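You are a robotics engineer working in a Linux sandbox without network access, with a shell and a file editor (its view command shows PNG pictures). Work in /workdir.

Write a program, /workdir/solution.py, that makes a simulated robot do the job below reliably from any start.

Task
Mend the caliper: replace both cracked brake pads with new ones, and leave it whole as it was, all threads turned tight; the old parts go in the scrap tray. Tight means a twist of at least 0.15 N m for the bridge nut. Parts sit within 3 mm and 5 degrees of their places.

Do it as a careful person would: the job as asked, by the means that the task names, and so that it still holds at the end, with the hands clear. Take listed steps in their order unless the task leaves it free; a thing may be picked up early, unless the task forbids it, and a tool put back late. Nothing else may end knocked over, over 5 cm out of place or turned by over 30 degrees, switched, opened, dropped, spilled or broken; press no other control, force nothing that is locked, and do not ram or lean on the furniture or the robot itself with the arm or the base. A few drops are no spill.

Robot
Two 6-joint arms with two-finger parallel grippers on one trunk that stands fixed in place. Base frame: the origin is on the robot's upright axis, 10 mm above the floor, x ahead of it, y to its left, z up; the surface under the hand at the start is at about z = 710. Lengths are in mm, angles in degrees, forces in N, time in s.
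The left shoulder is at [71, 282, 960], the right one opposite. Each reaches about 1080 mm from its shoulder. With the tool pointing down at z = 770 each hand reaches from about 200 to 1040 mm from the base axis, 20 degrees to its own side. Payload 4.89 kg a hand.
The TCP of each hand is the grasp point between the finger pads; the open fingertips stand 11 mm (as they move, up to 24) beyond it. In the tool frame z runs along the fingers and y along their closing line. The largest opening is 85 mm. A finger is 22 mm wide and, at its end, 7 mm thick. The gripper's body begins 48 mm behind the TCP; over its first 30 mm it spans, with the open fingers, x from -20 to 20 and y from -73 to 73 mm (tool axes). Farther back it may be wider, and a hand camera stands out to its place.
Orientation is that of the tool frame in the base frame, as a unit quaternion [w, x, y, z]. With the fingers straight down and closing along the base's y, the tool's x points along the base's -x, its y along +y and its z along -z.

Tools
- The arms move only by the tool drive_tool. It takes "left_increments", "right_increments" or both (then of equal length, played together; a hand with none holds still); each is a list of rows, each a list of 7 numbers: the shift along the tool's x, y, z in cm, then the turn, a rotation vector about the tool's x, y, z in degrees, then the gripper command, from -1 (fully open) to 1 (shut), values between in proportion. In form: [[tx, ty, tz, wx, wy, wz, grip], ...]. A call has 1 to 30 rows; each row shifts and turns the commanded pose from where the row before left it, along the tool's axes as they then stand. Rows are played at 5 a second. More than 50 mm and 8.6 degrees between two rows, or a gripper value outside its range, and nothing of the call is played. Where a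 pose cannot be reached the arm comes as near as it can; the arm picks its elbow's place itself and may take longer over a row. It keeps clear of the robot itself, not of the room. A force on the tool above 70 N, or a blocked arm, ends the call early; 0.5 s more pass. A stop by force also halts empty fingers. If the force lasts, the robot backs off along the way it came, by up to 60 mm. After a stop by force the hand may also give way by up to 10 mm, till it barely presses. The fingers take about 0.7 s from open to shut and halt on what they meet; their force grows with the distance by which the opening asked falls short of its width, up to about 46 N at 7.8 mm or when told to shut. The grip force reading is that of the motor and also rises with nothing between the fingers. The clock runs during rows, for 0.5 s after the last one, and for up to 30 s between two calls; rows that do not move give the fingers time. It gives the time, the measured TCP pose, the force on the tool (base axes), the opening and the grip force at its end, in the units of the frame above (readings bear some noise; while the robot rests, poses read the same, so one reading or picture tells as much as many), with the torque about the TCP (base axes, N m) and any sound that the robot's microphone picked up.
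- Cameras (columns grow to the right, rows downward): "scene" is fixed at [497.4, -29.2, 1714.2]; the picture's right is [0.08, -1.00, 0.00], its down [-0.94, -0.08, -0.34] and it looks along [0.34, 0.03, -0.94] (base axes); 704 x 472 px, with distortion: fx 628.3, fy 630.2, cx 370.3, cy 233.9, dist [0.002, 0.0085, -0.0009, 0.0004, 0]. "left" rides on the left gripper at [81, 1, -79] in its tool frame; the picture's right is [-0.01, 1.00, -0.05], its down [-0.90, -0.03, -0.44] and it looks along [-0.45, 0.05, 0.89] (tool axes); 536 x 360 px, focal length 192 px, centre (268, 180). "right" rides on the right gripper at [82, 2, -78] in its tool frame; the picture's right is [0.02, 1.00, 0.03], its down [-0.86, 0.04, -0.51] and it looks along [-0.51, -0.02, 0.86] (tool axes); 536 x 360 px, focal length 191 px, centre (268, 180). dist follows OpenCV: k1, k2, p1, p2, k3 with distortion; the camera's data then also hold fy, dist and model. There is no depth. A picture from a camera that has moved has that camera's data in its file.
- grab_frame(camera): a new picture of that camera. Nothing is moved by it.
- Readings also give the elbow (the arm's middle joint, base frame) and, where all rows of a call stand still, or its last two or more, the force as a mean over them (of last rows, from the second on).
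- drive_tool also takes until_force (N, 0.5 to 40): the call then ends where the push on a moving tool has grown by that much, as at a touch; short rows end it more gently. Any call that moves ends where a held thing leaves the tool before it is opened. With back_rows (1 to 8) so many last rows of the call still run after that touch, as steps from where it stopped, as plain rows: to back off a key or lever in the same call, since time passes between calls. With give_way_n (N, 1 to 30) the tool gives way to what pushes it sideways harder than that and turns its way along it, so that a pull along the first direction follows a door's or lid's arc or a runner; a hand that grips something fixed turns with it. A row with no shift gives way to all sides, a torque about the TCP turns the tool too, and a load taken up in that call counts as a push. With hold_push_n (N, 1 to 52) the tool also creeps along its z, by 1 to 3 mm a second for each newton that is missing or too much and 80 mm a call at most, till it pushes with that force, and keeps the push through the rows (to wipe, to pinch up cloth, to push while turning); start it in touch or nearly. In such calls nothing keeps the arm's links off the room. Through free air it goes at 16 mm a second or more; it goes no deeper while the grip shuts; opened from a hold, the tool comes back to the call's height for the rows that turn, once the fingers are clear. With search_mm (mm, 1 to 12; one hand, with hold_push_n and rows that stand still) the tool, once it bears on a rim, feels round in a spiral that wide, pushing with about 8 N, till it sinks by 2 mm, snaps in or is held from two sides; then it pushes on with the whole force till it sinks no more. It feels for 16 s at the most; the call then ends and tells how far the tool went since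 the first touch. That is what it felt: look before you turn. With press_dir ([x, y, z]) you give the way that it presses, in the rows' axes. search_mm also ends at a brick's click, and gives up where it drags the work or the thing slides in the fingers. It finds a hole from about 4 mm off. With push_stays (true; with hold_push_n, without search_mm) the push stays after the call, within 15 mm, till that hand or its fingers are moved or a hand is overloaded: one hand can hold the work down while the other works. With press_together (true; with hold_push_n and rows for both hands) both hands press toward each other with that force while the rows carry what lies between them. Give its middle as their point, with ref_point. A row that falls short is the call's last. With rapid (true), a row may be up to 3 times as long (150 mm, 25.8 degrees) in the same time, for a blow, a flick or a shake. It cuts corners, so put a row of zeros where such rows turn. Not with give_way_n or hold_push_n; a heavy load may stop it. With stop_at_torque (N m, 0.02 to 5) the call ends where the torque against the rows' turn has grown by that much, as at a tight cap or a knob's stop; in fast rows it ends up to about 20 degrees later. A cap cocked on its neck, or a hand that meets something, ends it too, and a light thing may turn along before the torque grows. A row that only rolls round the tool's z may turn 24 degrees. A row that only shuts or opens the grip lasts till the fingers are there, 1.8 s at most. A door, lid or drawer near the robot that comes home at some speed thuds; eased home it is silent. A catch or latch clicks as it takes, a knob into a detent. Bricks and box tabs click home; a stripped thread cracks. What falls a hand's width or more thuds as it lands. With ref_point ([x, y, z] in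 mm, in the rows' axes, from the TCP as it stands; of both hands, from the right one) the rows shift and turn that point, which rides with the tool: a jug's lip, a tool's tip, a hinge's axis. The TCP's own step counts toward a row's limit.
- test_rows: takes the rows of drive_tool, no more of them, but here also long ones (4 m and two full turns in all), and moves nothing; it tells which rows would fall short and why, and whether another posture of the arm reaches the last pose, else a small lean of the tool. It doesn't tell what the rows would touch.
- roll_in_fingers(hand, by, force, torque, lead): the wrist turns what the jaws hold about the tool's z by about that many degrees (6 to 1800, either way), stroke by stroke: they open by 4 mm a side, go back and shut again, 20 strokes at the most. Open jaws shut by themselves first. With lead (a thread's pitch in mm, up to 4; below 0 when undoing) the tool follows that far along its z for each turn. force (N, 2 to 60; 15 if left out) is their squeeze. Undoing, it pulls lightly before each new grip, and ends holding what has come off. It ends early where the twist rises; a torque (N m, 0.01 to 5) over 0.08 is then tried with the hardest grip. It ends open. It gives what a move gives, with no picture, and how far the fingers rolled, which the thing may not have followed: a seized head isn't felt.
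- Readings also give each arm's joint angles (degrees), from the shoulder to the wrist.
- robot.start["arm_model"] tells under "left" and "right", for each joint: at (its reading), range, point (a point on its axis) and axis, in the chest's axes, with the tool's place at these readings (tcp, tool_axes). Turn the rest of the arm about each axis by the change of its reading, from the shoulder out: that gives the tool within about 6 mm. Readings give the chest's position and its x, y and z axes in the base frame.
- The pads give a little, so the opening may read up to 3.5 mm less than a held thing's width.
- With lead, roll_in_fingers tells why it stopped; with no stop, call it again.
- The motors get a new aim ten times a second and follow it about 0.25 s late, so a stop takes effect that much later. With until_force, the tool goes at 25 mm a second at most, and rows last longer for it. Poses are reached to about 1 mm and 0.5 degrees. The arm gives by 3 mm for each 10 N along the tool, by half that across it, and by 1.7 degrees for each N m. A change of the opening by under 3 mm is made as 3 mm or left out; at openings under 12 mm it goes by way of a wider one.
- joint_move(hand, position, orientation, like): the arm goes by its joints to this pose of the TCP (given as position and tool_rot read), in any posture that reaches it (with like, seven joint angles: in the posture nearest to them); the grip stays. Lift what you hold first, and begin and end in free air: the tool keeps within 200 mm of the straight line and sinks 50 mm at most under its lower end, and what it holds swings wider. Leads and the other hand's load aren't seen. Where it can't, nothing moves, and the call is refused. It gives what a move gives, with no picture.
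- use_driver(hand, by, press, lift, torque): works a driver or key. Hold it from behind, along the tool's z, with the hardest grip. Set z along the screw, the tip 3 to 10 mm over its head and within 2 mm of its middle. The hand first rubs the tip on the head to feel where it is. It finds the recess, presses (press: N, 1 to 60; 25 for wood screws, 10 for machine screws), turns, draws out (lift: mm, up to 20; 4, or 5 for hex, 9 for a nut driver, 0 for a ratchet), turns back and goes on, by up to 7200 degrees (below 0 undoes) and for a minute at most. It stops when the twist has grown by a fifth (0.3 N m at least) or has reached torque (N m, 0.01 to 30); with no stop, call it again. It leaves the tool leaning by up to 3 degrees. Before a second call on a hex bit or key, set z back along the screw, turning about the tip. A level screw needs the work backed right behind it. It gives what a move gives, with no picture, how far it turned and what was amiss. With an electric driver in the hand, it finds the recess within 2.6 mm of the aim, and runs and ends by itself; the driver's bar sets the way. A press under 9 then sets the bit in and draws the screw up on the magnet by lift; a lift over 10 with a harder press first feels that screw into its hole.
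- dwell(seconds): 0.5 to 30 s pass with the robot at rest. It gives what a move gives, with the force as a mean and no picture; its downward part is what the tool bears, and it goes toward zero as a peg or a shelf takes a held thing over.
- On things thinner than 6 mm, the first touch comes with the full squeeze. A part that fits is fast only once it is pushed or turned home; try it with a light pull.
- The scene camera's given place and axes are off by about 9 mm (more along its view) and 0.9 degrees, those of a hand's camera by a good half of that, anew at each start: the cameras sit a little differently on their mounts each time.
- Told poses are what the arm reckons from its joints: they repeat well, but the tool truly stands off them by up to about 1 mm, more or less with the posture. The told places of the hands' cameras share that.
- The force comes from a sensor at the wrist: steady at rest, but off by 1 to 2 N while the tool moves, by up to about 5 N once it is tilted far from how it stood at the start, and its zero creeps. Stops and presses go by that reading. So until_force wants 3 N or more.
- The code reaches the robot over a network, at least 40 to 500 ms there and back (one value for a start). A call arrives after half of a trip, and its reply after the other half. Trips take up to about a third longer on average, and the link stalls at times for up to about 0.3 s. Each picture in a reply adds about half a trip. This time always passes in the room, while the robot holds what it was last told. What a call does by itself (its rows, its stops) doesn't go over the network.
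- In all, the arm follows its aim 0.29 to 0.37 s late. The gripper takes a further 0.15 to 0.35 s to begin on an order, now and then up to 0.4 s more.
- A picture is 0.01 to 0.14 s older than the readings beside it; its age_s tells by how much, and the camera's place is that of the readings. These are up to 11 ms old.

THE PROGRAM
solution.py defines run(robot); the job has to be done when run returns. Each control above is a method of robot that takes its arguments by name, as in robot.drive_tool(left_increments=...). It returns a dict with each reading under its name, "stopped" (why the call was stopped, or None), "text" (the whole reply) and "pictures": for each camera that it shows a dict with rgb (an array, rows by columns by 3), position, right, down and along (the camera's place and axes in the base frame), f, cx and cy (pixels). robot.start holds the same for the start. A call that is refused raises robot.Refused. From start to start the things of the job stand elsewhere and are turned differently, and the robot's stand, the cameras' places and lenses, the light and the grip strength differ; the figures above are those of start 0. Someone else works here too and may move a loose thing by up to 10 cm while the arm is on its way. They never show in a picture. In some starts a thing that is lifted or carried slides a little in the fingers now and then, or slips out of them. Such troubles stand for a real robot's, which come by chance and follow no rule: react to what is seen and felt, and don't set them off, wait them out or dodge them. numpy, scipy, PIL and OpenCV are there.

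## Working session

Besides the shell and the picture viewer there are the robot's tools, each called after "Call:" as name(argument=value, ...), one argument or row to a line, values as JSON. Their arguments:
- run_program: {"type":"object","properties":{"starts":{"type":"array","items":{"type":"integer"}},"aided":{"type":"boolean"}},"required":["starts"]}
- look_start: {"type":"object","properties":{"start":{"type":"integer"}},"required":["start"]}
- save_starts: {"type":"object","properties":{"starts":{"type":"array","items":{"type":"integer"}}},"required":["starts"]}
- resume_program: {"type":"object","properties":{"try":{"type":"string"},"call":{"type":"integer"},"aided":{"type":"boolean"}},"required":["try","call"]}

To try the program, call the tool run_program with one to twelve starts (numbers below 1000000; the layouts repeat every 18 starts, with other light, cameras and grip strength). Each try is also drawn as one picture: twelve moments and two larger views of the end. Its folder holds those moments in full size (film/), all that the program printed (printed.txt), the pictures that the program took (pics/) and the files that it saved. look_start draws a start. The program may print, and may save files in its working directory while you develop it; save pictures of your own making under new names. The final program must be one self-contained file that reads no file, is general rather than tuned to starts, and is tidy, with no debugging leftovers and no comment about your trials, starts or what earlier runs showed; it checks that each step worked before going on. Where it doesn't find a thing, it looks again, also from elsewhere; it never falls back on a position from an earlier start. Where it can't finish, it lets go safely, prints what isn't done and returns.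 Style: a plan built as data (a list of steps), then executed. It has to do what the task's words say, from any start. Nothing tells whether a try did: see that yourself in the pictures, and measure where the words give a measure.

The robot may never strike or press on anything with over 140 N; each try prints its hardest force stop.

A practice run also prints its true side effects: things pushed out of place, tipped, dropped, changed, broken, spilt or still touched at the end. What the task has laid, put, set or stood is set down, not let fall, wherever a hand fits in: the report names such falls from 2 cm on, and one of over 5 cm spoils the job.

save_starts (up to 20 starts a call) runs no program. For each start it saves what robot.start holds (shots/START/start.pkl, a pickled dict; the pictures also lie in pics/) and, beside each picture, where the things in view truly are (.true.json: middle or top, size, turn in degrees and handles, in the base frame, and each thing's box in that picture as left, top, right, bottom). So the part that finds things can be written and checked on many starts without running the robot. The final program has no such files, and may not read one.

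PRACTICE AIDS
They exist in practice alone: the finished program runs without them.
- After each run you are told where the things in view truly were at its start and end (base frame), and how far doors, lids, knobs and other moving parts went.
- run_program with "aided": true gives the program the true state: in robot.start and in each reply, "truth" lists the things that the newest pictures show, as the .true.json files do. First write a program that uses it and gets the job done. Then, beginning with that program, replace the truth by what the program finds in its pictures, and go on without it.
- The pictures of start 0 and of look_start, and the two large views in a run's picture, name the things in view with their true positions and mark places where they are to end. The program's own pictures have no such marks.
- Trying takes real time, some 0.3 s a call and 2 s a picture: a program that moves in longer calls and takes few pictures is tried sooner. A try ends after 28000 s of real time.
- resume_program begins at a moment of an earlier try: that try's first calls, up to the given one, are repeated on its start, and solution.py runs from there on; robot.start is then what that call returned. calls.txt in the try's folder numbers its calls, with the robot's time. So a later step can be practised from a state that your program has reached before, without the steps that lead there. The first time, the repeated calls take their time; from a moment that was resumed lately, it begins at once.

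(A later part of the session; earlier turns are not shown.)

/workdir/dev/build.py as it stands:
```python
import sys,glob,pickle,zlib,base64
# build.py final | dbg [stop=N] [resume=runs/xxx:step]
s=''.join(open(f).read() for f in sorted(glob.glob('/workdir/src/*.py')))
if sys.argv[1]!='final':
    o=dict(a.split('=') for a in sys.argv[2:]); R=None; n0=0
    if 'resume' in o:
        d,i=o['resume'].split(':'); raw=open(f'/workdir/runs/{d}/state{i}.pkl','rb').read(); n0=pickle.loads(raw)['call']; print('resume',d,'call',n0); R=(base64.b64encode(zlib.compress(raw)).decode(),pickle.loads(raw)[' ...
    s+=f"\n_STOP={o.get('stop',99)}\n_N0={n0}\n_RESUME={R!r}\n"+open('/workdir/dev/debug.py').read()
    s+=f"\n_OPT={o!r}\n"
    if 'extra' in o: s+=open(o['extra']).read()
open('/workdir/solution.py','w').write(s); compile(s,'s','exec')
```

Call:
run_program(
  starts=[200,201,202,203,204,205,206,207,208,209,210,211],
)

```text
start 200: the program ran to its end; ended at 1025 s after 449 calls; force stops 0; side effects: none; picture: runs/040_start200/film.png
truly, at the start (base frame, mm): new brake pad middle [806.0, 131.0, 752.0], turned 91.0 degrees; new brake pad middle [804.0, 239.0, 752.0], turned 91.0 degrees; pad spring middle [804.0, -60.0, 783.0], turned -90.0 degrees; caliper bridge middle [804.0, -60.0, 793.0], turned -90.0 degrees; bridge nut middle [804.0, 6.0, 796.0], turned -90.0 degrees; bridge nut middle [804.0, -126.0, 796.0], turned -90.0 degrees; cracked brake pad middle [824.0, -60.0, 763.0], turned -90.0 degrees; cracked brake pad middle [785.0, -60.0, 763.0], turned 90.0 degrees; scrap tray top [742.0, -376.0, 714.0], turned -98.0 degrees; socket wrench middle [878.0, -290.0, 772.0], turned -103.0 degrees; scrap tray middle [742.0, -376.0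, 728.0], turned -98.0 degrees; wrench stand middle [878.0, -290.0, 722.0], turned -103.0 degrees; pad rack middle [805.0, 185.0, 722.0], turned -89.0 degrees; brake caliper middle [804.0, -60.0, 757.0], turned -90.0 degrees
truly, at the end (base frame, mm): new brake pad middle [785.0, -60.0, 763.0], turned 90.0 degrees; new brake pad middle [823.0, -60.0, 763.0], turned -90.0 degrees; pad spring middle [804.0, -60.0, 783.0], turned -90.0 degrees; caliper bridge middle [804.0, -60.0, 793.0], turned -90.0 degrees; bridge nut middle [804.0, 5.0, 796.0], turned 49.0 degrees; bridge nut middle [804.0, -126.0, 796.0], turned -16.0 degrees; cracked brake pad middle [735.0, -432.0, 723.0], turned 171.0 degrees; cracked brake pad middle [749.0, -328.0, 723.0], turned -10.0 degrees; scrap tray top [742.0, -376.0, 714.0], turned -98.0 degrees; scrap tray middle [742.0, -376.0, 728.0], turned -98.0 degrees
find the caliper, the new pads and the tray
take off the left nut
take off the right nut
take off the bridge
take off the spring
scrap the near cracked pad
  the right arm was stopped: stopped in row 26 (right hand): the held thing left the tool; the commanded pose is now the measured one
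scrap the far cracked pad
fit the far new pad
fit the near new pad
fit the spring
fit the bridge
put on the left nut
tighten the left nut
  the left nut is tight at 0.35 N m
put on the right nut
tighten the right nut
  the right nut is tight at 0.41 N m
take the hands clear
The caliper is mended.

start 201: the program ran to its end; ended at 1083 s after 466 calls; force stops 0; side effects: none; picture: runs/040_start201/film.png
truly, at the start (base frame, mm): new brake pad middle [633.0, 389.0, 754.0], turned -52.0 degrees; new brake pad middle [567.0, 472.0, 754.0], turned -52.0 degrees; pad spring middle [688.0, 133.0, 785.0], turned -91.0 degrees; caliper bridge middle [688.0, 133.0, 794.0], turned -91.0 degrees; bridge nut middle [689.0, 197.0, 797.0], turned -91.0 degrees; bridge nut middle [687.0, 68.0, 797.0], turned -91.0 degrees; cracked brake pad middle [707.0, 132.0, 765.0], turned -91.0 degrees; cracked brake pad middle [669.0, 133.0, 765.0], turned 89.0 degrees; scrap tray top [690.0, -175.0, 717.0], turned -70.0 degrees; pad rack middle [600.0, 430.0, 725.0], turned -52.0 degrees; brake caliper middle [688.0, 133.0, 760.0], turned -91.0 degrees; scrap tray middle [690.0, -175.0, 731.0], turned -70.0 degrees; socket wrench middle [855.0, -133.0, 774.0], turned -45.0 degrees
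truly, at the end (base frame, mm): new brake pad middle [671.0, 133.0, 765.0], turned 89.0 degrees; new brake pad middle [710.0, 133.0, 765.0], turned -91.0 degrees; pad spring middle [691.0, 133.0, 785.0], turned -91.0 degrees; caliper bridge middle [690.0, 133.0, 794.0], turned -91.0 degrees; bridge nut middle [691.0, 197.0, 797.0], turned -107.0 degrees; bridge nut middle [689.0, 68.0, 797.0], turned -99.0 degrees; cracked brake pad middle [711.0, -224.0, 725.0], turned -159.0 degrees; cracked brake pad middle [681.0, -142.0, 725.0], turned -160.0 degrees; scrap tray top [688.0, -170.0, 717.0], turned -70.0 degrees; pad rack middle [600.0, 430.0, 725.0], turned -52.0 degrees
find the caliper, the new pads and the tray
take off the left nut
take off the right nut
take off the bridge
take off the spring
scrap the near cracked pad
scrap the far cracked pad
fit the far new pad
  the far new pad does not sit in its place
fit the near new pad
fit the spring
fit the bridge
put on the left nut
tighten the left nut
  the left nut is tight at 0.49 N m
put on the right nut
tighten the right nut
  the right nut is tight at 0.34 N m
take the hands clear
The caliper is mended.

start 202: the program ran to its end; ended at 1084 s after 472 calls; force stops 0; side effects: none; picture: runs/040_start202/film.png
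truly, at the start (base frame, mm): new brake pad middle [772.0, 291.0, 761.0], turned -114.0 degrees; new brake pad middle [815.0, 386.0, 761.0], turned -114.0 degrees; pad spring middle [767.0, 74.0, 791.0], turned -76.0 degrees; caliper bridge middle [767.0, 74.0, 800.0], turned -76.0 degrees; bridge nut middle [751.0, 136.0, 804.0], turned -76.0 degrees; bridge nut middle [782.0, 12.0, 804.0], turned -76.0 degrees; cracked brake pad middle [785.0, 79.0, 772.0], turned -76.0 degrees; cracked brake pad middle [748.0, 70.0, 772.0], turned 104.0 degrees; scrap tray top [720.0, -258.0, 724.0], turned -88.0 degrees; scrap tray middle [720.0, -258.0, 738.0], turned -88.0 degrees; pad rack middle [793.0, 339.0, 732.0], turned -114.0 degrees; brake caliper middle [767.0, 74.0, 766.0], turned -76.0 degrees; socket wrench middle [899.0, 65.0, 780.0], turned -113.0 degrees
truly, at the end (base frame, mm): new brake pad middle [786.0, 79.0, 772.0], turned -75.0 degrees; new brake pad middle [749.0, 69.0, 772.0], turned 104.0 degrees; pad spring middle [768.0, 74.0, 791.0], turned -76.0 degrees; caliper bridge middle [767.0, 75.0, 800.0], turned -76.0 degrees; bridge nut middle [751.0, 136.0, 804.0], turned 59.0 degrees; bridge nut middle [783.0, 13.0, 804.0], turned -4.0 degrees; cracked brake pad middle [724.0, -313.0, 732.0], turned -177.0 degrees; cracked brake pad middle [718.0, -206.0, 732.0], turned 2.0 degrees; scrap tray top [720.0, -258.0, 724.0], turned -88.0 degrees
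find the caliper, the new pads and the tray
take off the left nut
take off the right nut
take off the bridge
take off the spring
scrap the near cracked pad
scrap the far cracked pad
  the far old pad does not go down into its place
fit the far new pad
fit the near new pad
fit the spring
fit the bridge
put on the left nut
tighten the left nut
  the left nut is tight at 0.43 N m
put on the right nut
tighten the right nut
  the right nut is tight at 0.43 N m
take the hands clear
The caliper is mended.

start 203: the program ran to its end; ended at 1021 s after 468 calls; force stops 0; side effects: none; picture: runs/040_start203/film.png
truly, at the start (base frame, mm): new brake pad middle [762.0, 94.0, 757.0], turned -122.0 degrees; new brake pad middle [820.0, 186.0, 757.0], turned -122.0 degrees; pad spring middle [814.0, -173.0, 788.0], turned -97.0 degrees; caliper bridge middle [814.0, -173.0, 798.0], turned -97.0 degrees; bridge nut middle [822.0, -108.0, 801.0], turned -97.0 degrees; bridge nut middle [807.0, -238.0, 801.0], turned -97.0 degrees; cracked brake pad middle [834.0, -175.0, 768.0], turned -97.0 degrees; cracked brake pad middle [795.0, -170.0, 768.0], turned 83.0 degrees; scrap tray top [700.0, -485.0, 719.0], turned -86.0 degrees; pad rack middle [791.0, 140.0, 727.0], turned -122.0 degrees; scrap tray middle [700.0, -485.0, 732.0], turned -86.0 degrees; brake caliper middle [814.0, -173.0, 762.0], turned -97.0 degrees
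truly, at the end (base frame, mm): new brake pad middle [834.0, -174.0, 768.0], turned -96.0 degrees; new brake pad middle [795.0, -171.0, 768.0], turned 84.0 degrees; pad spring middle [815.0, -172.0, 788.0], turned -97.0 degrees; caliper bridge middle [815.0, -172.0, 798.0], turned -97.0 degrees; bridge nut middle [822.0, -107.0, 801.0], turned -52.0 degrees; bridge nut middle [807.0, -238.0, 801.0], turned -48.0 degrees; cracked brake pad middle [705.0, -540.0, 727.0], turned -175.0 degrees; cracked brake pad middle [697.0, -428.0, 727.0], turned 5.0 degrees; scrap tray top [700.0, -485.0, 719.0], turned -86.0 degrees; scrap tray middle [700.0, -485.0, 732.0], turned -86.0 degrees
find the caliper, the new pads and the tray
take off the left nut
take off the right nut
take off the bridge
take off the spring
scrap the near cracked pad
scrap the far cracked pad
fit the far new pad
fit the near new pad
fit the spring
fit the bridge
put on the left nut
tighten the left nut
  the left nut is tight at 0.46 N m
put on the right nut
tighten the right nut
  the right nut is tight at 0.30 N m
take the hands clear
The caliper is mended.

start 204: the program ran to its end; ended at 991 s after 430 calls; force stops 0; side effects: none; picture: runs/040_start204/film.png
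truly, at the start (base frame, mm): new brake pad middle [551.0, 383.0, 763.0], turned -110.0 degrees; new brake pad middle [587.0, 484.0, 763.0], turned -110.0 degrees; pad spring middle [671.0, 197.0, 795.0], turned -71.0 degrees; caliper bridge middle [671.0, 197.0, 804.0], turned -71.0 degrees; bridge nut middle [650.0, 259.0, 807.0], turned -71.0 degrees; bridge nut middle [691.0, 135.0, 807.0], turned -71.0 degrees; cracked brake pad middle [689.0, 203.0, 775.0], turned -71.0 degrees; cracked brake pad middle [652.0, 191.0, 775.0], turned 109.0 degrees; scrap tray top [666.0, -142.0, 726.0], turned -80.0 degrees; pad rack middle [569.0, 433.0, 733.0], turned -110.0 degrees; scrap tray middle [666.0, -142.0, 740.0], turned -80.0 degrees; socket wrench middle [811.0, -64.0, 783.0], turned -111.0 degrees; brake caliper middle [671.0, 197.0, 769.0], turned -71.0 degrees; wrench stand middle [811.0, -64.0, 734.0], turned -111.0 degrees
truly, at the end (base frame, mm): new brake pad middle [689.0, 203.0, 775.0], turned -71.0 degrees; new brake pad middle [653.0, 190.0, 775.0], turned 109.0 degrees; pad spring middle [671.0, 197.0, 795.0], turned -71.0 degrees; caliper bridge middle [671.0, 196.0, 804.0], turned -71.0 degrees; bridge nut middle [650.0, 258.0, 807.0], turned 48.0 degrees; bridge nut middle [692.0, 135.0, 807.0], turned -10.0 degrees; cracked brake pad middle [676.0, -195.0, 734.0], turned -170.0 degrees; cracked brake pad middle [662.0, -110.0, 734.0], turned -171.0 degrees; scrap tray top [665.0, -139.0, 726.0], turned -80.0 degrees; pad rack middle [569.0, 433.0, 733.0], turned -110.0 degrees
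find the caliper, the new pads and the tray
take off the left nut
take off the right nut
take off the bridge
take off the spring
scrap the near cracked pad
scrap the far cracked pad
fit the far new pad
fit the near new pad
fit the spring
fit the bridge
put on the left nut
tighten the left nut
  the left nut is tight at 0.39 N m
put on the right nut
tighten the right nut
  the right nut is tight at 0.45 N m
take the hands clear
The caliper is mended.

start 205: the program ran to its end; ended at 1085 s after 449 calls; force stops 0; side effects: none; picture: runs/040_start205/film.png
truly, at the start (base frame, mm): new brake pad middle [680.0, 312.0, 768.0], turned 100.0 degrees; new brake pad middle [662.0, 420.0, 768.0], turned 100.0 degrees; pad spring middle [831.0, 147.0, 800.0], turned -90.0 degrees; caliper bridge middle [831.0, 147.0, 809.0], turned -90.0 degrees; bridge nut middle [831.0, 213.0, 812.0], turned -90.0 degrees; bridge nut middle [831.0, 81.0, 812.0], turned -90.0 degrees; cracked brake pad middle [851.0, 147.0, 779.0], turned -90.0 degrees; cracked brake pad middle [812.0, 147.0, 779.0], turned 90.0 degrees; scrap tray top [763.0, -173.0, 730.0], turned -92.0 degrees; scrap tray middle [763.0, -173.0, 743.0], turned -92.0 degrees; pad rack middle [670.0, 367.0, 738.0], turned -80.0 degrees; socket wrench middle [906.0, -62.0, 788.0], turned -117.0 degrees; wrench stand middle [906.0, -62.0, 738.0], turned -117.0 degrees
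truly, at the end (base frame, mm): new brake pad middle [813.0, 147.0, 779.0], turned 90.0 degrees; new brake pad middle [851.0, 148.0, 779.0], turned -90.0 degrees; pad spring middle [831.0, 147.0, 800.0], turned -90.0 degrees; caliper bridge middle [832.0, 147.0, 809.0], turned -90.0 degrees; bridge nut middle [831.0, 213.0, 812.0], turned 135.0 degrees; bridge nut middle [831.0, 81.0, 812.0], turned 123.0 degrees; cracked brake pad middle [761.0, -227.0, 738.0], turned 178.0 degrees; cracked brake pad middle [763.0, -146.0, 738.0], turned 177.0 degrees; scrap tray top [763.0, -173.0, 730.0], turned -92.0 degrees; pad rack middle [670.0, 367.0, 738.0], turned -80.0 degrees
find the caliper, the new pads and the tray
take off the left nut
take off the right nut
take off the bridge
take off the spring
scrap the near cracked pad
scrap the far cracked pad
fit the far new pad
fit the near new pad
fit the spring
fit the bridge
put on the left nut
tighten the left nut
  the left nut is tight at 0.33 N m
put on the right nut
tighten the right nut
  the right nut is tight at 0.41 N m
take the hands clear
The caliper is mended.

start 206: the program ran to its end; ended at 1035 s after 448 calls; force stops 0; side effects: none; picture: runs/040_start206/film.png
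truly, at the start (base frame, mm): new brake pad middle [600.0, 275.0, 756.0], turned -81.0 degrees; new brake pad middle [583.0, 384.0, 756.0], turned -81.0 degrees; pad spring middle [689.0, 38.0, 789.0], turned -111.0 degrees; caliper bridge middle [689.0, 38.0, 798.0], turned -111.0 degrees; bridge nut middle [712.0, 101.0, 802.0], turned -111.0 degrees; bridge nut middle [665.0, -25.0, 802.0], turned -111.0 degrees; cracked brake pad middle [707.0, 31.0, 768.0], turned -111.0 degrees; cracked brake pad middle [670.0, 45.0, 768.0], turned 69.0 degrees; scrap tray top [638.0, -267.0, 718.0], turned -75.0 degrees; scrap tray middle [638.0, -267.0, 731.0], turned -75.0 degrees; pad rack middle [592.0, 330.0, 726.0], turned -81.0 degrees; socket wrench middle [839.0, -43.0, 777.0], turned -72.0 degrees; brake caliper middle [689.0, 38.0, 762.0], turned -111.0 degrees; wrench stand middle [839.0, -43.0, 726.0], turned -72.0 degrees
truly, at the end (base frame, mm): new brake pad middle [669.0, 46.0, 768.0], turned 70.0 degrees; new brake pad middle [708.0, 31.0, 768.0], turned -111.0 degrees; pad spring middle [689.0, 38.0, 789.0], turned -111.0 degrees; caliper bridge middle [688.0, 38.0, 798.0], turned -111.0 degrees; bridge nut middle [712.0, 101.0, 802.0], turned 155.0 degrees; bridge nut middle [665.0, -25.0, 802.0], turned 153.0 degrees; cracked brake pad middle [653.0, -317.0, 726.0], turned -165.0 degrees; cracked brake pad middle [630.0, -231.0, 726.0], turned -165.0 degrees; scrap tray top [638.0, -267.0, 718.0], turned -75.0 degrees; pad rack middle [592.0, 330.0, 726.0], turned -81.0 degrees; scrap tray middle [638.0, -267.0, 731.0], turned -75.0 degrees
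find the caliper, the new pads and the tray
take off the left nut
take off the right nut
take off the bridge
take off the spring
scrap the near cracked pad
scrap the far cracked pad
fit the far new pad
fit the near new pad
fit the spring
fit the bridge
put on the left nut
tighten the left nut
  the left nut is tight at 0.44 N m
put on the right nut
tighten the right nut
  the right nut is tight at 0.47 N m
take the hands clear
The caliper is mended.

start 207: the program ran to its end; ended at 1202 s after 518 calls; force stops 0; side effects: none; picture: runs/040_start207/film.png
truly, at the start (base frame, mm): new brake pad middle [768.0, 381.0, 756.0], turned -106.0 degrees; new brake pad middle [798.0, 487.0, 756.0], turned -106.0 degrees; pad spring middle [800.0, 70.0, 788.0], turned -82.0 degrees; caliper bridge middle [800.0, 70.0, 798.0], turned -82.0 degrees; bridge nut middle [791.0, 136.0, 801.0], turned -82.0 degrees; bridge nut middle [809.0, 3.0, 801.0], turned -82.0 degrees; cracked brake pad middle [819.0, 72.0, 767.0], turned -82.0 degrees; cracked brake pad middle [780.0, 67.0, 767.0], turned 98.0 degrees; scrap tray top [768.0, -273.0, 717.0], turned -78.0 degrees; pad rack middle [783.0, 434.0, 725.0], turned -106.0 degrees; brake caliper middle [800.0, 70.0, 762.0], turned -82.0 degrees; scrap tray middle [768.0, -273.0, 731.0], turned -78.0 degrees
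truly, at the end (base frame, mm): new brake pad middle [819.0, 72.0, 767.0], turned -82.0 degrees; new brake pad middle [779.0, 67.0, 767.0], turned 97.0 degrees; pad spring middle [800.0, 70.0, 788.0], turned -83.0 degrees; caliper bridge middle [800.0, 70.0, 798.0], turned -82.0 degrees; bridge nut middle [791.0, 136.0, 801.0], turned -35.0 degrees; bridge nut middle [808.0, 3.0, 801.0], turned -96.0 degrees; cracked brake pad middle [779.0, -316.0, 728.0], turned -168.0 degrees; cracked brake pad middle [764.0, -249.0, 726.0], turned -168.0 degrees; scrap tray top [768.0, -272.0, 717.0], turned -78.0 degrees; pad rack middle [783.0, 434.0, 725.0], turned -106.0 degrees
find the caliper, the new pads and the tray
take off the left nut
take off the right nut
take off the bridge
take off the spring
scrap the near cracked pad
scrap the far cracked pad
  the far old pad does not go down into its place
  the far old pad does not go down into its place
  the far old pad does not go down into its place
  the far old pad does not go down into its place
  the far old pad does not go down into its place
  the far old pad does not go down into its place
fit the far new pad
fit the near new pad
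fit the spring
fit the bridge
put on the left nut
tighten the left nut
  the left nut is tight at 0.30 N m
put on the right nut
tighten the right nut
  the right nut is tight at 0.33 N m
take the hands clear
The caliper is mended.

start 208: the program ran to its end; ended at 1235 s after 506 calls; force stops 0; side effects: none; picture: runs/040_start208/film.png
truly, at the start (base frame, mm): new brake pad middle [707.0, 383.0, 767.0], turned -54.0 degrees; new brake pad middle [644.0, 469.0, 767.0], turned -54.0 degrees; pad spring middle [784.0, 177.0, 798.0], turned -97.0 degrees; caliper bridge middle [784.0, 177.0, 807.0], turned -97.0 degrees; bridge nut middle [791.0, 241.0, 810.0], turned -97.0 degrees; bridge nut middle [776.0, 113.0, 810.0], turned -97.0 degrees; cracked brake pad middle [803.0, 175.0, 778.0], turned -97.0 degrees; cracked brake pad middle [764.0, 180.0, 778.0], turned 83.0 degrees; scrap tray top [799.0, -186.0, 730.0], turned -95.0 degrees; socket wrench middle [826.0, -5.0, 787.0], turned -66.0 degrees; pad rack middle [676.0, 426.0, 737.0], turned -54.0 degrees; scrap tray middle [799.0, -186.0, 744.0], turned -95.0 degrees; wrench stand middle [826.0, -5.0, 738.0], turned -66.0 degrees; brake caliper middle [784.0, 177.0, 772.0], turned -97.0 degrees
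truly, at the end (base frame, mm): new brake pad middle [764.0, 180.0, 778.0], turned 83.0 degrees; new brake pad middle [804.0, 175.0, 778.0], turned -97.0 degrees; pad spring middle [784.0, 177.0, 798.0], turned -97.0 degrees; caliper bridge middle [783.0, 177.0, 807.0], turned -98.0 degrees; bridge nut middle [792.0, 242.0, 810.0], turned -67.0 degrees; bridge nut middle [776.0, 113.0, 810.0], turned -60.0 degrees; cracked brake pad middle [804.0, -134.0, 738.0], turned -5.0 degrees; cracked brake pad middle [795.0, -241.0, 738.0], turned 175.0 degrees; scrap tray top [799.0, -186.0, 730.0], turned -95.0 degrees; pad rack middle [673.0, 429.0, 737.0], turned -54.0 degrees
find the caliper, the new pads and the tray
take off the left nut
take off the right nut
take off the bridge
take off the spring
scrap the near cracked pad
scrap the far cracked pad
fit the far new pad
fit the near new pad
  the left arm was stopped: stopped in row 13 (left hand): the held thing left the tool; the commanded pose is now the measured one
fit the spring
fit the bridge
put on the left nut
tighten the left nut
  the left nut is tight at 0.42 N m
put on the right nut
tighten the right nut
  the right nut is tight at 0.30 N m
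take the hands clear
The caliper is mended.

start 209: the program ran to its end; ended at 1107 s after 458 calls; force stops 0; side effects: none; picture: runs/040_start209/film.png
truly, at the start (base frame, mm): new brake pad middle [841.0, 312.0, 766.0], turned -33.0 degrees; new brake pad middle [753.0, 370.0, 766.0], turned -33.0 degrees; pad spring middle [801.0, 23.0, 797.0], turned -79.0 degrees; caliper bridge middle [801.0, 23.0, 806.0], turned -79.0 degrees; bridge nut middle [788.0, 86.0, 809.0], turned -79.0 degrees; bridge nut middle [814.0, -39.0, 809.0], turned -79.0 degrees; cracked brake pad middle [820.0, 27.0, 777.0], turned -79.0 degrees; cracked brake pad middle [782.0, 20.0, 777.0], turned 101.0 degrees; scrap tray top [757.0, -306.0, 729.0], turned -104.0 degrees; scrap tray middle [757.0, -306.0, 743.0], turned -104.0 degrees; socket wrench middle [893.0, -168.0, 786.0], turned -53.0 degrees; pad rack middle [797.0, 341.0, 737.0], turned -33.0 degrees; wrench stand middle [893.0, -168.0, 737.0], turned -53.0 degrees; brake caliper middle [801.0, 23.0, 772.0], turned -79.0 degrees
truly, at the end (base frame, mm): new brake pad middle [782.0, 20.0, 777.0], turned 101.0 degrees; new brake pad middle [820.0, 26.0, 777.0], turned -78.0 degrees; pad spring middle [801.0, 23.0, 797.0], turned -79.0 degrees; caliper bridge middle [801.0, 23.0, 806.0], turned -79.0 degrees; bridge nut middle [788.0, 86.0, 809.0], turned 42.0 degrees; bridge nut middle [814.0, -39.0, 809.0], turned -12.0 degrees; cracked brake pad middle [744.0, -361.0, 737.0], turned 167.0 degrees; cracked brake pad middle [770.0, -252.0, 737.0], turned -14.0 degrees; scrap tray top [757.0, -306.0, 729.0], turned -104.0 degrees
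find the caliper, the new pads and the tray
take off the left nut
take off the right nut
take off the bridge
take off the spring
scrap the near cracked pad
scrap the far cracked pad
fit the far new pad
fit the near new pad
fit the spring
fit the bridge
put on the left nut
tighten the left nut
  the left nut is tight at 0.46 N m
put on the right nut
tighten the right nut
  the right nut is tight at 0.32 N m
take the hands clear
The caliper is mended.

start 210: the program ran to its end; ended at 1043 s after 434 calls; force stops 0; side effects: none; picture: runs/040_start210/film.png
truly, at the start (base frame, mm): new brake pad middle [635.0, 253.0, 754.0], turned 95.0 degrees; new brake pad middle [624.0, 366.0, 754.0], turned 95.0 degrees; pad spring middle [773.0, -12.0, 787.0], turned -81.0 degrees; caliper bridge middle [773.0, -12.0, 797.0], turned -81.0 degrees; bridge nut middle [763.0, 56.0, 800.0], turned -81.0 degrees; bridge nut middle [783.0, -80.0, 800.0], turned -81.0 degrees; cracked brake pad middle [793.0, -9.0, 766.0], turned -81.0 degrees; cracked brake pad middle [753.0, -15.0, 766.0], turned 99.0 degrees; scrap tray top [685.0, -351.0, 714.0], turned -83.0 degrees; pad rack middle [629.0, 309.0, 722.0], turned -85.0 degrees; scrap tray middle [685.0, -351.0, 728.0], turned -83.0 degrees; brake caliper middle [773.0, -12.0, 760.0], turned -81.0 degrees; socket wrench middle [868.0, -289.0, 775.0], turned -124.0 degrees
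truly, at the end (base frame, mm): new brake pad middle [753.0, -15.0, 766.0], turned 98.0 degrees; new brake pad middle [795.0, -9.0, 766.0], turned -81.0 degrees; pad spring middle [774.0, -12.0, 787.0], turned -81.0 degrees; caliper bridge middle [774.0, -11.0, 796.0], turned -81.0 degrees; bridge nut middle [763.0, 56.0, 800.0], turned -106.0 degrees; bridge nut middle [784.0, -79.0, 800.0], turned -170.0 degrees; cracked brake pad middle [693.0, -399.0, 723.0], turned -173.0 degrees; cracked brake pad middle [680.0, -306.0, 723.0], turned -174.0 degrees; scrap tray top [685.0, -351.0, 714.0], turned -83.0 degrees; scrap tray middle [685.0, -351.0, 728.0], turned -83.0 degrees; pad rack middle [629.0, 309.0, 722.0], turned -85.0 degrees
find the caliper, the new pads and the tray
take off the left nut
take off the right nut
take off the bridge
take off the spring
scrap the near cracked pad
scrap the far cracked pad
fit the far new pad
fit the near new pad
fit the spring
fit the bridge
put on the left nut
tighten the left nut
  the left nut is tight at 0.43 N m
put on the right nut
tighten the right nut
  the right nut is tight at 0.50 N m
take the hands clear
The caliper is mended.

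start 211: the program ran to its end; ended at 1108 s after 450 calls; force stops 0; side effects: none; picture: runs/040_start211/film.png
truly, at the start (base frame, mm): new brake pad middle [643.0, 455.0, 755.0], turned 119.0 degrees; new brake pad middle [588.0, 553.0, 755.0], turned 119.0 degrees; pad spring middle [714.0, 147.0, 788.0], turned -81.0 degrees; caliper bridge middle [714.0, 147.0, 798.0], turned -81.0 degrees; bridge nut middle [703.0, 214.0, 801.0], turned -81.0 degrees; bridge nut middle [725.0, 79.0, 801.0], turned -81.0 degrees; cracked brake pad middle [734.0, 150.0, 767.0], turned -81.0 degrees; cracked brake pad middle [694.0, 143.0, 767.0], turned 99.0 degrees; scrap tray top [710.0, -171.0, 716.0], turned -79.0 degrees; pad rack middle [615.0, 502.0, 724.0], turned -61.0 degrees; brake caliper middle [714.0, 147.0, 761.0], turned -81.0 degrees; scrap tray middle [710.0, -171.0, 731.0], turned -79.0 degrees; leaflet middle [909.0, 306.0, 842.0], turned -81.0 degrees
truly, at the end (base frame, mm): new brake pad middle [694.0, 143.0, 767.0], turned 99.0 degrees; new brake pad middle [734.0, 150.0, 767.0], turned -81.0 degrees; pad spring middle [714.0, 148.0, 788.0], turned -81.0 degrees; caliper bridge middle [715.0, 148.0, 798.0], turned -81.0 degrees; bridge nut middle [703.0, 214.0, 801.0], turned 64.0 degrees; bridge nut middle [725.0, 79.0, 801.0], turned -179.0 degrees; cracked brake pad middle [723.0, -224.0, 725.0], turned -169.0 degrees; cracked brake pad middle [702.0, -113.0, 725.0], turned 12.0 degrees; scrap tray top [710.0, -171.0, 716.0], turned -79.0 degrees; pad rack middle [615.0, 503.0, 724.0], turned -61.0 degrees
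find the caliper, the new pads and the tray
take off the left nut
take off the right nut
take off the bridge
take off the spring
scrap the near cracked pad
scrap the far cracked pad
fit the far new pad
fit the near new pad
fit the spring
fit the bridge
put on the left nut
tighten the left nut
  the left nut is tight at 0.36 N m
put on the right nut
tighten the right nut
  the right nut is tight at 0.35 N m
take the hands clear
The caliper is mended.
```

```bash
cd /workdir && cp solution.py dev/final_040.py; ls runs/040_start207 runs/040_start207/pics | tr '\n' ' ' | cut -c1-2500; echo; sed -n 195,262p runs/040_start207/calls.txt | cut -c1-150
```

```text
runs/040_start207: calls.txt film film.png pics printed.txt solution.py  runs/040_start207/pics: 000_left.json 000_left.png 000_right.json 000_right.png 000_scene.json 000_scene.png 001_left.json 001_left.png 002_right.json 002_right.png 006_right.json 006_right.png 008_right.json 008_right.png 011_right.json 011_right.png 013_right.json 013_right.png 016_right.json 016_right.png 019_right.json 019_right.png 021_right.json 021_right.png 031_left.json 031_left.png 034_left.json 034_left.png 037_left.json 037_left.png 039_left.json 039_left.png 042_left.json 042_left.png 045_left.json 045_left.png 047_left.json 047_left.png 056_left.json 056_left.png 058_left.json 058_left.png 131_left.json 131_left.png 137_left.json 137_left.png 140_left.json 140_left.png 142_left.json 142_left.png 209_left.json 209_left.png 216_left.json 216_left.png 218_left.json 218_left.png 220_left.json 220_left.png 225_left.json 225_left.png 229_left.json 229_left.png 236_left.json 236_left.png 238_left.json 238_left.png 240_left.json 240_left.png 247_left.json 247_left.png 253_left.json 253_left.png 256_left.json 256_left.png 258_left.json 258_left.png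 265_left.json 265_left.png 280_left.json 280_left.png 283_left.json 283_left.png 285_left.json 285_left.png 293_left.json 293_left.png 302_left.json 302_left.png 313_left.json 313_left.png 322_left.json 322_left.png 330_left.json 330_left.png 339_left.json 339_left.png 347_left.json 347_left.png 362_left.json 362_left.png 364_left.json 364_left.png 366_left.json 366_left.png 374_left.json 374_left.png 380_left.json 380_left.png 382_left.json 382_left.png 384_left.json 384_left.png 393_left.json 393_left.png 399_left.json 399_left.png 401_left.json 401_left.png 403_left.json 403_left.png 410_left.json 410_left.png 416_left.json 416_left.png 418_left.json 418_left.png 420_left.json 420_left.png 427_left.json 427_left.png 435_left.json 435_left.png 437_left.json 437_left.png 439_left.json 439_left.png 445_left.json 445_left.png 451_left.json 451_left.png 453_left.json 453_left.png 455_left.json 455_left.png 504_left.json 504_left.png 506_left.json 506_left.png 508_left.json 508_left.png 514_left.json 514_left.png 521_left.json 521_left.png 523_left.json 523_left.png 525_left.json 525_left.png 573_left.json 573_left.png 

195 457.4 s drive_tool
196 459.3 s drive_tool
197 461.2 s drive_tool
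198 461.4 s grab_frame
199 466.4 s drive_tool
200 466.6 s grab_frame
201 469.6 s drive_tool
202 469.8 s grab_frame
203 471.4 s drive_tool
204 474.5 s drive_tool
205 476.8 s drive_tool
206 479.3 s drive_tool
207 485.5 s drive_tool
208 485.6 s grab_frame
209 487.3 s drive_tool
210 489.2 s drive_tool
211 490.5 s drive_tool
212 492.4 s drive_tool
213 494.3 s drive_tool
214 494.5 s grab_frame
215 499.2 s drive_tool
216 499.4 s grab_frame
217 502.6 s drive_tool
218 502.8 s grab_frame
219 504.6 s drive_tool
220 507.7 s drive_tool
221 509.8 s drive_tool
222 514.3 s drive_tool
223 515.4 s drive_tool
224 521.9 s drive_tool
225 522.1 s grab_frame
226 523.7 s drive_tool
227 525.6 s drive_tool
228 526.9 s drive_tool
229 528.8 s drive_tool
230 530.7 s drive_tool
231 532.6 s drive_tool
232 534.5 s drive_tool
233 536.4 s drive_tool
234 538.3 s drive_tool
235 540.2 s drive_tool
236 542.3 s drive_tool
237 544.2 s drive_tool
238 547.9 s drive_tool
239 548.0 s grab_frame
240 554.7 s drive_tool
241 554.9 s grab_frame
242 558.0 s drive_tool
243 558.2 s grab_frame
244 560.0 s drive_tool
245 563.1 s drive_tool
246 565.4 s drive_tool
247 569.3 s drive_tool
248 570.4 s drive_tool
249 577.3 s drive_tool
250 579.0 s drive_tool
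251 579.2 s grab_frame
252 580.9 s drive_tool
253 583.5 s drive_tool
254 584.8 s drive_tool
255 586.4 s drive_tool
256 588.3 s drive_tool
257 590.4 s drive_tool
258 594.1 s drive_tool
259 594.4 s grab_frame
260 596.1 s drive_tool
261 598.7 s drive_tool
262 600.0 s drive_tool
```

View /workdir/runs/040_start207/film.png

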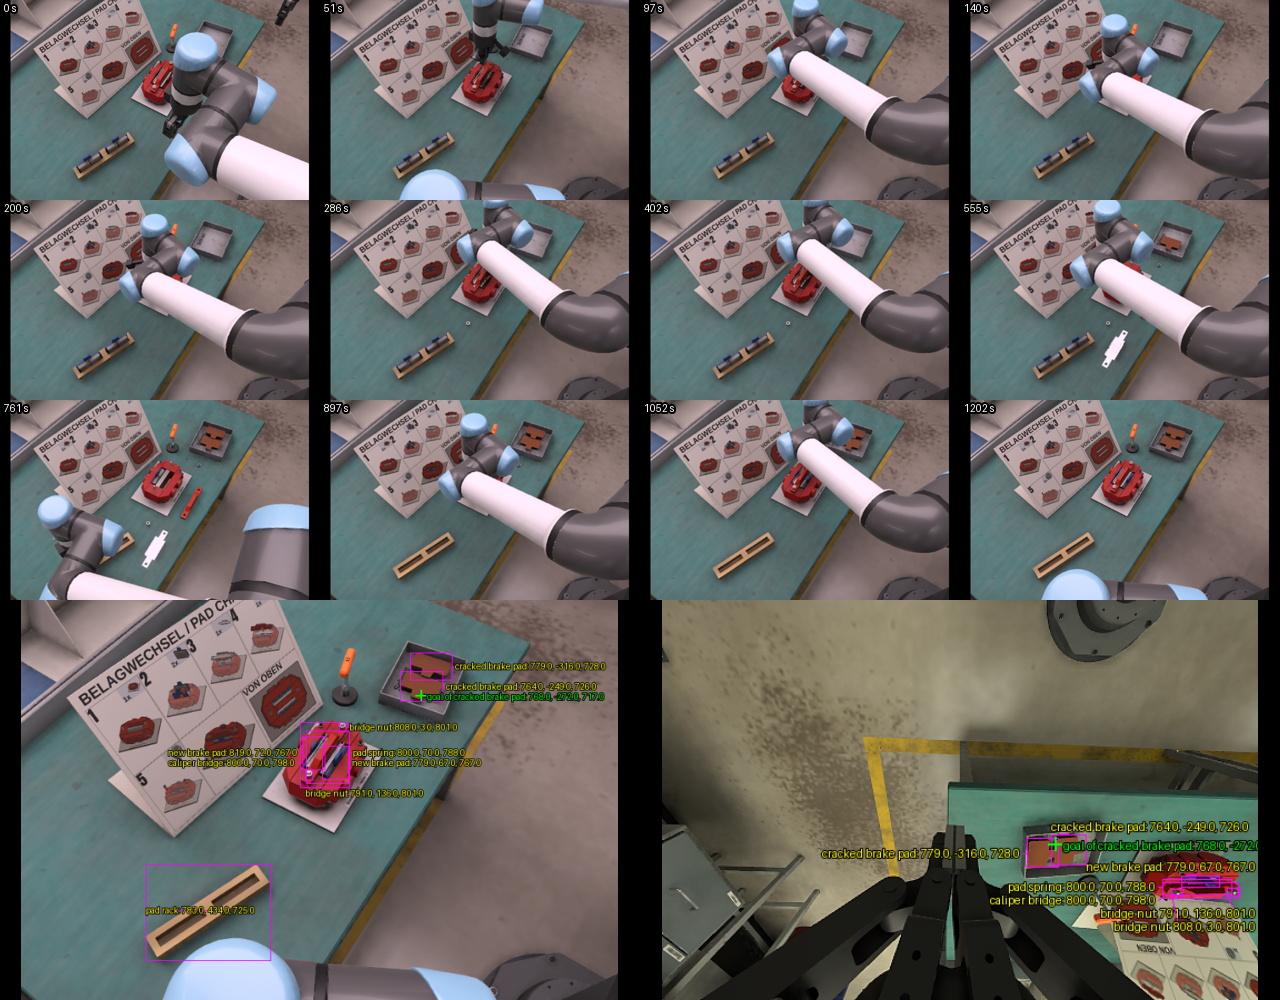

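```bash
cd /workdir && python dev/build.py dbg stop=8; cat dev/lg.sh dev/ev.sh; sed -n 1,30p dev/hv.py
```

```text
#!/bin/bash
# lg.sh 017/28 from to : log lines between call numbers
d=runs/${1/\//_start}
awk -v a=$2 -v b=$3 '{ if (match($0,/^  #[0-9]+/)) n=substr($0,4,RLENGTH-3)+0; if (n>=a && n<=b) print }' /workdir/$d/log.txt | sed "s/  */ /g; s/\[ /[/g; s/ \]/]/g; s/, /,/g; s/'until_force': /uf/; s/'stop_at_torque': /st/; s/-0\. /0 /g; s/\. / /g; s/\.\]/]/g; s/d\[0 0 -\?0\] //; s/ wz-\?0 / /; s/ 0\.[0-9]s$//" | cut -c1-${4:-170}
#!/bin/bash
# ev.sh 029/1 [from to]: events (troubles, hunts, grips, bad matches)
dev/lg.sh $1 ${2:-0} ${3:-9999} 400 | grep -E "^>> (the|DROP|no )| hunt |^ grip|ok.*BAD" | sed -E 's/v\[[0-9,]*\] //; s/(\[[0-9.]+(,[0-9.]+){4})[0-9.,]*\]/\1]/; s/\] \[[-0-9. ]*\] err/] err/; s/ [0-9.]+s$//; s/ t[0-9]+\]/]/' | cut -c1-130
# hv.py cols size 029/1:16,22 : hunt views with the replayed result and the true middles
exec(open('/workdir/dev/bm.py').read()); ims=[]
for a in sys.argv[3:]:
    x,ks=a.split(':'); d=rundir(x)
    for k in ks.split(','):
        r,job,b,th,vs=huntjob((d,k)); body=th.body.at(pickle.load(open(f'{d}/h{k}.pkl','rb'))[1]) if os.path.exists(f'{d}/h{k}.pkl') else B(r['result']); t=tru(r,body) or dict(centre=body.middle)
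        for v in vs:
            im=draw(v,[body],b.around(th,body),k=4,crop=False); c=v.project(np.array([t['centre'],body.middle]))*4; cv2.circle(im,c[0].astype(int),5,(0,255,255),-1)
            h=int(max(length(np.ptp(v.project(body.points),axis=0))*2.4+50,abs(c[0]-c[1]).max()/2+90)); m=np.clip(c.mean(0),0,im.shape[1::-1]).astype(int); h=min(h,1000); im=cv2.copyMakeBorder(im,h,h,h,h,0)[m[1]:m[1]+2*h,m[0]:m[0]+2*h]
            im=cv2.resize(im,(int(sys.argv[2]),)*2,interpolation=cv2.INTER_AREA); cv2.putText(im,x+':'+k,(3,14),0,.5,(0,255,255)); ims.append(im)
sheet(ims,int(sys.argv[1]),'/workdir/dev/a.png')
```

Call:
run_program(
  starts=[207,202,201],
  aided=true,
)

```text
start 207: the program ran to its end; ended at 666 s after 292 calls; force stops 0; side effects: none; picture: runs/041_start207/film.png
truly, at the start (base frame, mm): new brake pad middle [768.0, 381.0, 756.0], turned -106.0 degrees; new brake pad middle [798.0, 487.0, 756.0], turned -106.0 degrees; pad spring middle [800.0, 70.0, 788.0], turned -82.0 degrees; caliper bridge middle [800.0, 70.0, 798.0], turned -82.0 degrees; bridge nut middle [791.0, 136.0, 801.0], turned -82.0 degrees; bridge nut middle [809.0, 3.0, 801.0], turned -82.0 degrees; cracked brake pad middle [819.0, 72.0, 767.0], turned -82.0 degrees; cracked brake pad middle [780.0, 67.0, 767.0], turned 98.0 degrees; scrap tray top [768.0, -273.0, 717.0], turned -78.0 degrees; pad rack middle [783.0, 434.0, 725.0], turned -106.0 degrees; brake caliper middle [800.0, 70.0, 762.0], turned -82.0 degrees; scrap tray middle [768.0, -273.0, 731.0], turned -78.0 degrees
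truly, at the end (base frame, mm): new brake pad middle [819.0, 72.0, 767.0], turned -82.0 degrees; new brake pad middle [798.0, 487.0, 756.0], turned -106.0 degrees; pad spring middle [660.0, 300.0, 719.0], turned -82.0 degrees; caliper bridge middle [660.0, 40.0, 727.0], turned -82.0 degrees; bridge nut middle [741.0, 240.0, 719.0], turned -22.0 degrees; bridge nut middle [739.0, -119.0, 719.0], turned -82.0 degrees; cracked brake pad middle [781.0, -325.0, 726.0], turned -167.0 degrees; cracked brake pad middle [763.0, -247.0, 726.0], turned -168.0 degrees; scrap tray top [768.0, -273.0, 717.0], turned -78.0 degrees; brake caliper middle [800.0, 69.0, 762.0], turned -82.0 degrees; leaflet middle [1033.0, 137.0, 856.0], turned -93.0 degrees; socket wrench middle [894.0, -134.0, 776.0], turned -68.0 degrees; wrench stand middle [894.0, -134.0, 725.0], turned -68.0 degrees; scrap tray middle [768.0, -273.0, 731.0], turned -78.0 degrees; pad rack middle [783.0, 434.0, 725.0], turned -106.0 degrees
6#256 the far old pad does not go down into its place
15#292 The caliper is mended.

start 202: the program ran to its end; ended at 636 s after 285 calls; force stops 0; side effects: none; picture: runs/041_start202/film.png
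truly, at the start (base frame, mm): new brake pad middle [772.0, 291.0, 761.0], turned -114.0 degrees; new brake pad middle [815.0, 386.0, 761.0], turned -114.0 degrees; pad spring middle [767.0, 74.0, 791.0], turned -76.0 degrees; caliper bridge middle [767.0, 74.0, 800.0], turned -76.0 degrees; bridge nut middle [751.0, 136.0, 804.0], turned -76.0 degrees; bridge nut middle [782.0, 12.0, 804.0], turned -76.0 degrees; cracked brake pad middle [785.0, 79.0, 772.0], turned -76.0 degrees; cracked brake pad middle [748.0, 70.0, 772.0], turned 104.0 degrees; scrap tray top [720.0, -258.0, 724.0], turned -88.0 degrees; scrap tray middle [720.0, -258.0, 738.0], turned -88.0 degrees; pad rack middle [793.0, 339.0, 732.0], turned -114.0 degrees; brake caliper middle [767.0, 74.0, 766.0], turned -76.0 degrees; socket wrench middle [899.0, 65.0, 780.0], turned -113.0 degrees
truly, at the end (base frame, mm): new brake pad middle [786.0, 78.0, 772.0], turned -76.0 degrees; new brake pad middle [815.0, 386.0, 761.0], turned -114.0 degrees; pad spring middle [880.0, -140.0, 726.0], turned -76.0 degrees; caliper bridge middle [640.0, 0.0, 733.0], turned -76.0 degrees; bridge nut middle [659.0, 221.0, 725.0], turned 44.0 degrees; bridge nut middle [760.0, -99.0, 725.0], turned -16.0 degrees; cracked brake pad middle [724.0, -311.0, 732.0], turned -177.0 degrees; cracked brake pad middle [719.0, -205.0, 732.0], turned 2.0 degrees; scrap tray top [720.0, -258.0, 724.0], turned -88.0 degrees; brake caliper middle [767.0, 74.0, 766.0], turned -76.0 degrees; socket wrench middle [899.0, 65.0, 780.0], turned -113.0 degrees; wrench stand middle [899.0, 65.0, 732.0], turned -113.0 degrees; pad rack middle [793.0, 339.0, 732.0], turned -114.0 degrees; leaflet middle [1090.0, 171.0, 853.0],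 turned -83.0 degrees; scrap tray middle [720.0, -258.0, 738.0], turned -88.0 degrees
15#285 The caliper is mended.

start 201: the program ran to its end; ended at 606 s after 263 calls; force stops 0; side effects: none; picture: runs/041_start201/film.png
truly, at the start (base frame, mm): new brake pad middle [633.0, 389.0, 754.0], turned -52.0 degrees; new brake pad middle [567.0, 472.0, 754.0], turned -52.0 degrees; pad spring middle [688.0, 133.0, 785.0], turned -91.0 degrees; caliper bridge middle [688.0, 133.0, 794.0], turned -91.0 degrees; bridge nut middle [689.0, 197.0, 797.0], turned -91.0 degrees; bridge nut middle [687.0, 68.0, 797.0], turned -91.0 degrees; cracked brake pad middle [707.0, 132.0, 765.0], turned -91.0 degrees; cracked brake pad middle [669.0, 133.0, 765.0], turned 89.0 degrees; scrap tray top [690.0, -175.0, 717.0], turned -70.0 degrees; pad rack middle [600.0, 430.0, 725.0], turned -52.0 degrees; brake caliper middle [688.0, 133.0, 760.0], turned -91.0 degrees; scrap tray middle [690.0, -175.0, 731.0], turned -70.0 degrees; socket wrench middle [855.0, -133.0, 774.0], turned -45.0 degrees
truly, at the end (base frame, mm): new brake pad middle [708.0, 133.0, 765.0], turned -91.0 degrees; pad spring middle [561.0, 180.0, 719.0], turned -91.0 degrees; caliper bridge middle [840.0, 140.0, 726.0], turned -91.0 degrees; bridge nut middle [660.0, -20.0, 718.0], turned 89.0 degrees; cracked brake pad middle [713.0, -229.0, 725.0], turned -160.0 degrees; cracked brake pad middle [685.0, -150.0, 725.0], turned -160.0 degrees; scrap tray top [690.0, -174.0, 717.0], turned -70.0 degrees; brake caliper middle [689.0, 133.0, 760.0], turned -91.0 degrees; socket wrench middle [855.0, -133.0, 774.0], turned -45.0 degrees; wrench stand middle [855.0,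 -133.0, 725.0], turned -45.0 degrees; leaflet middle [1044.0, 157.0, 842.0], turned -93.0 degrees; scrap tray middle [690.0, -174.0, 731.0], turned -70.0 degrees
15#263 The caliper is mended.
```

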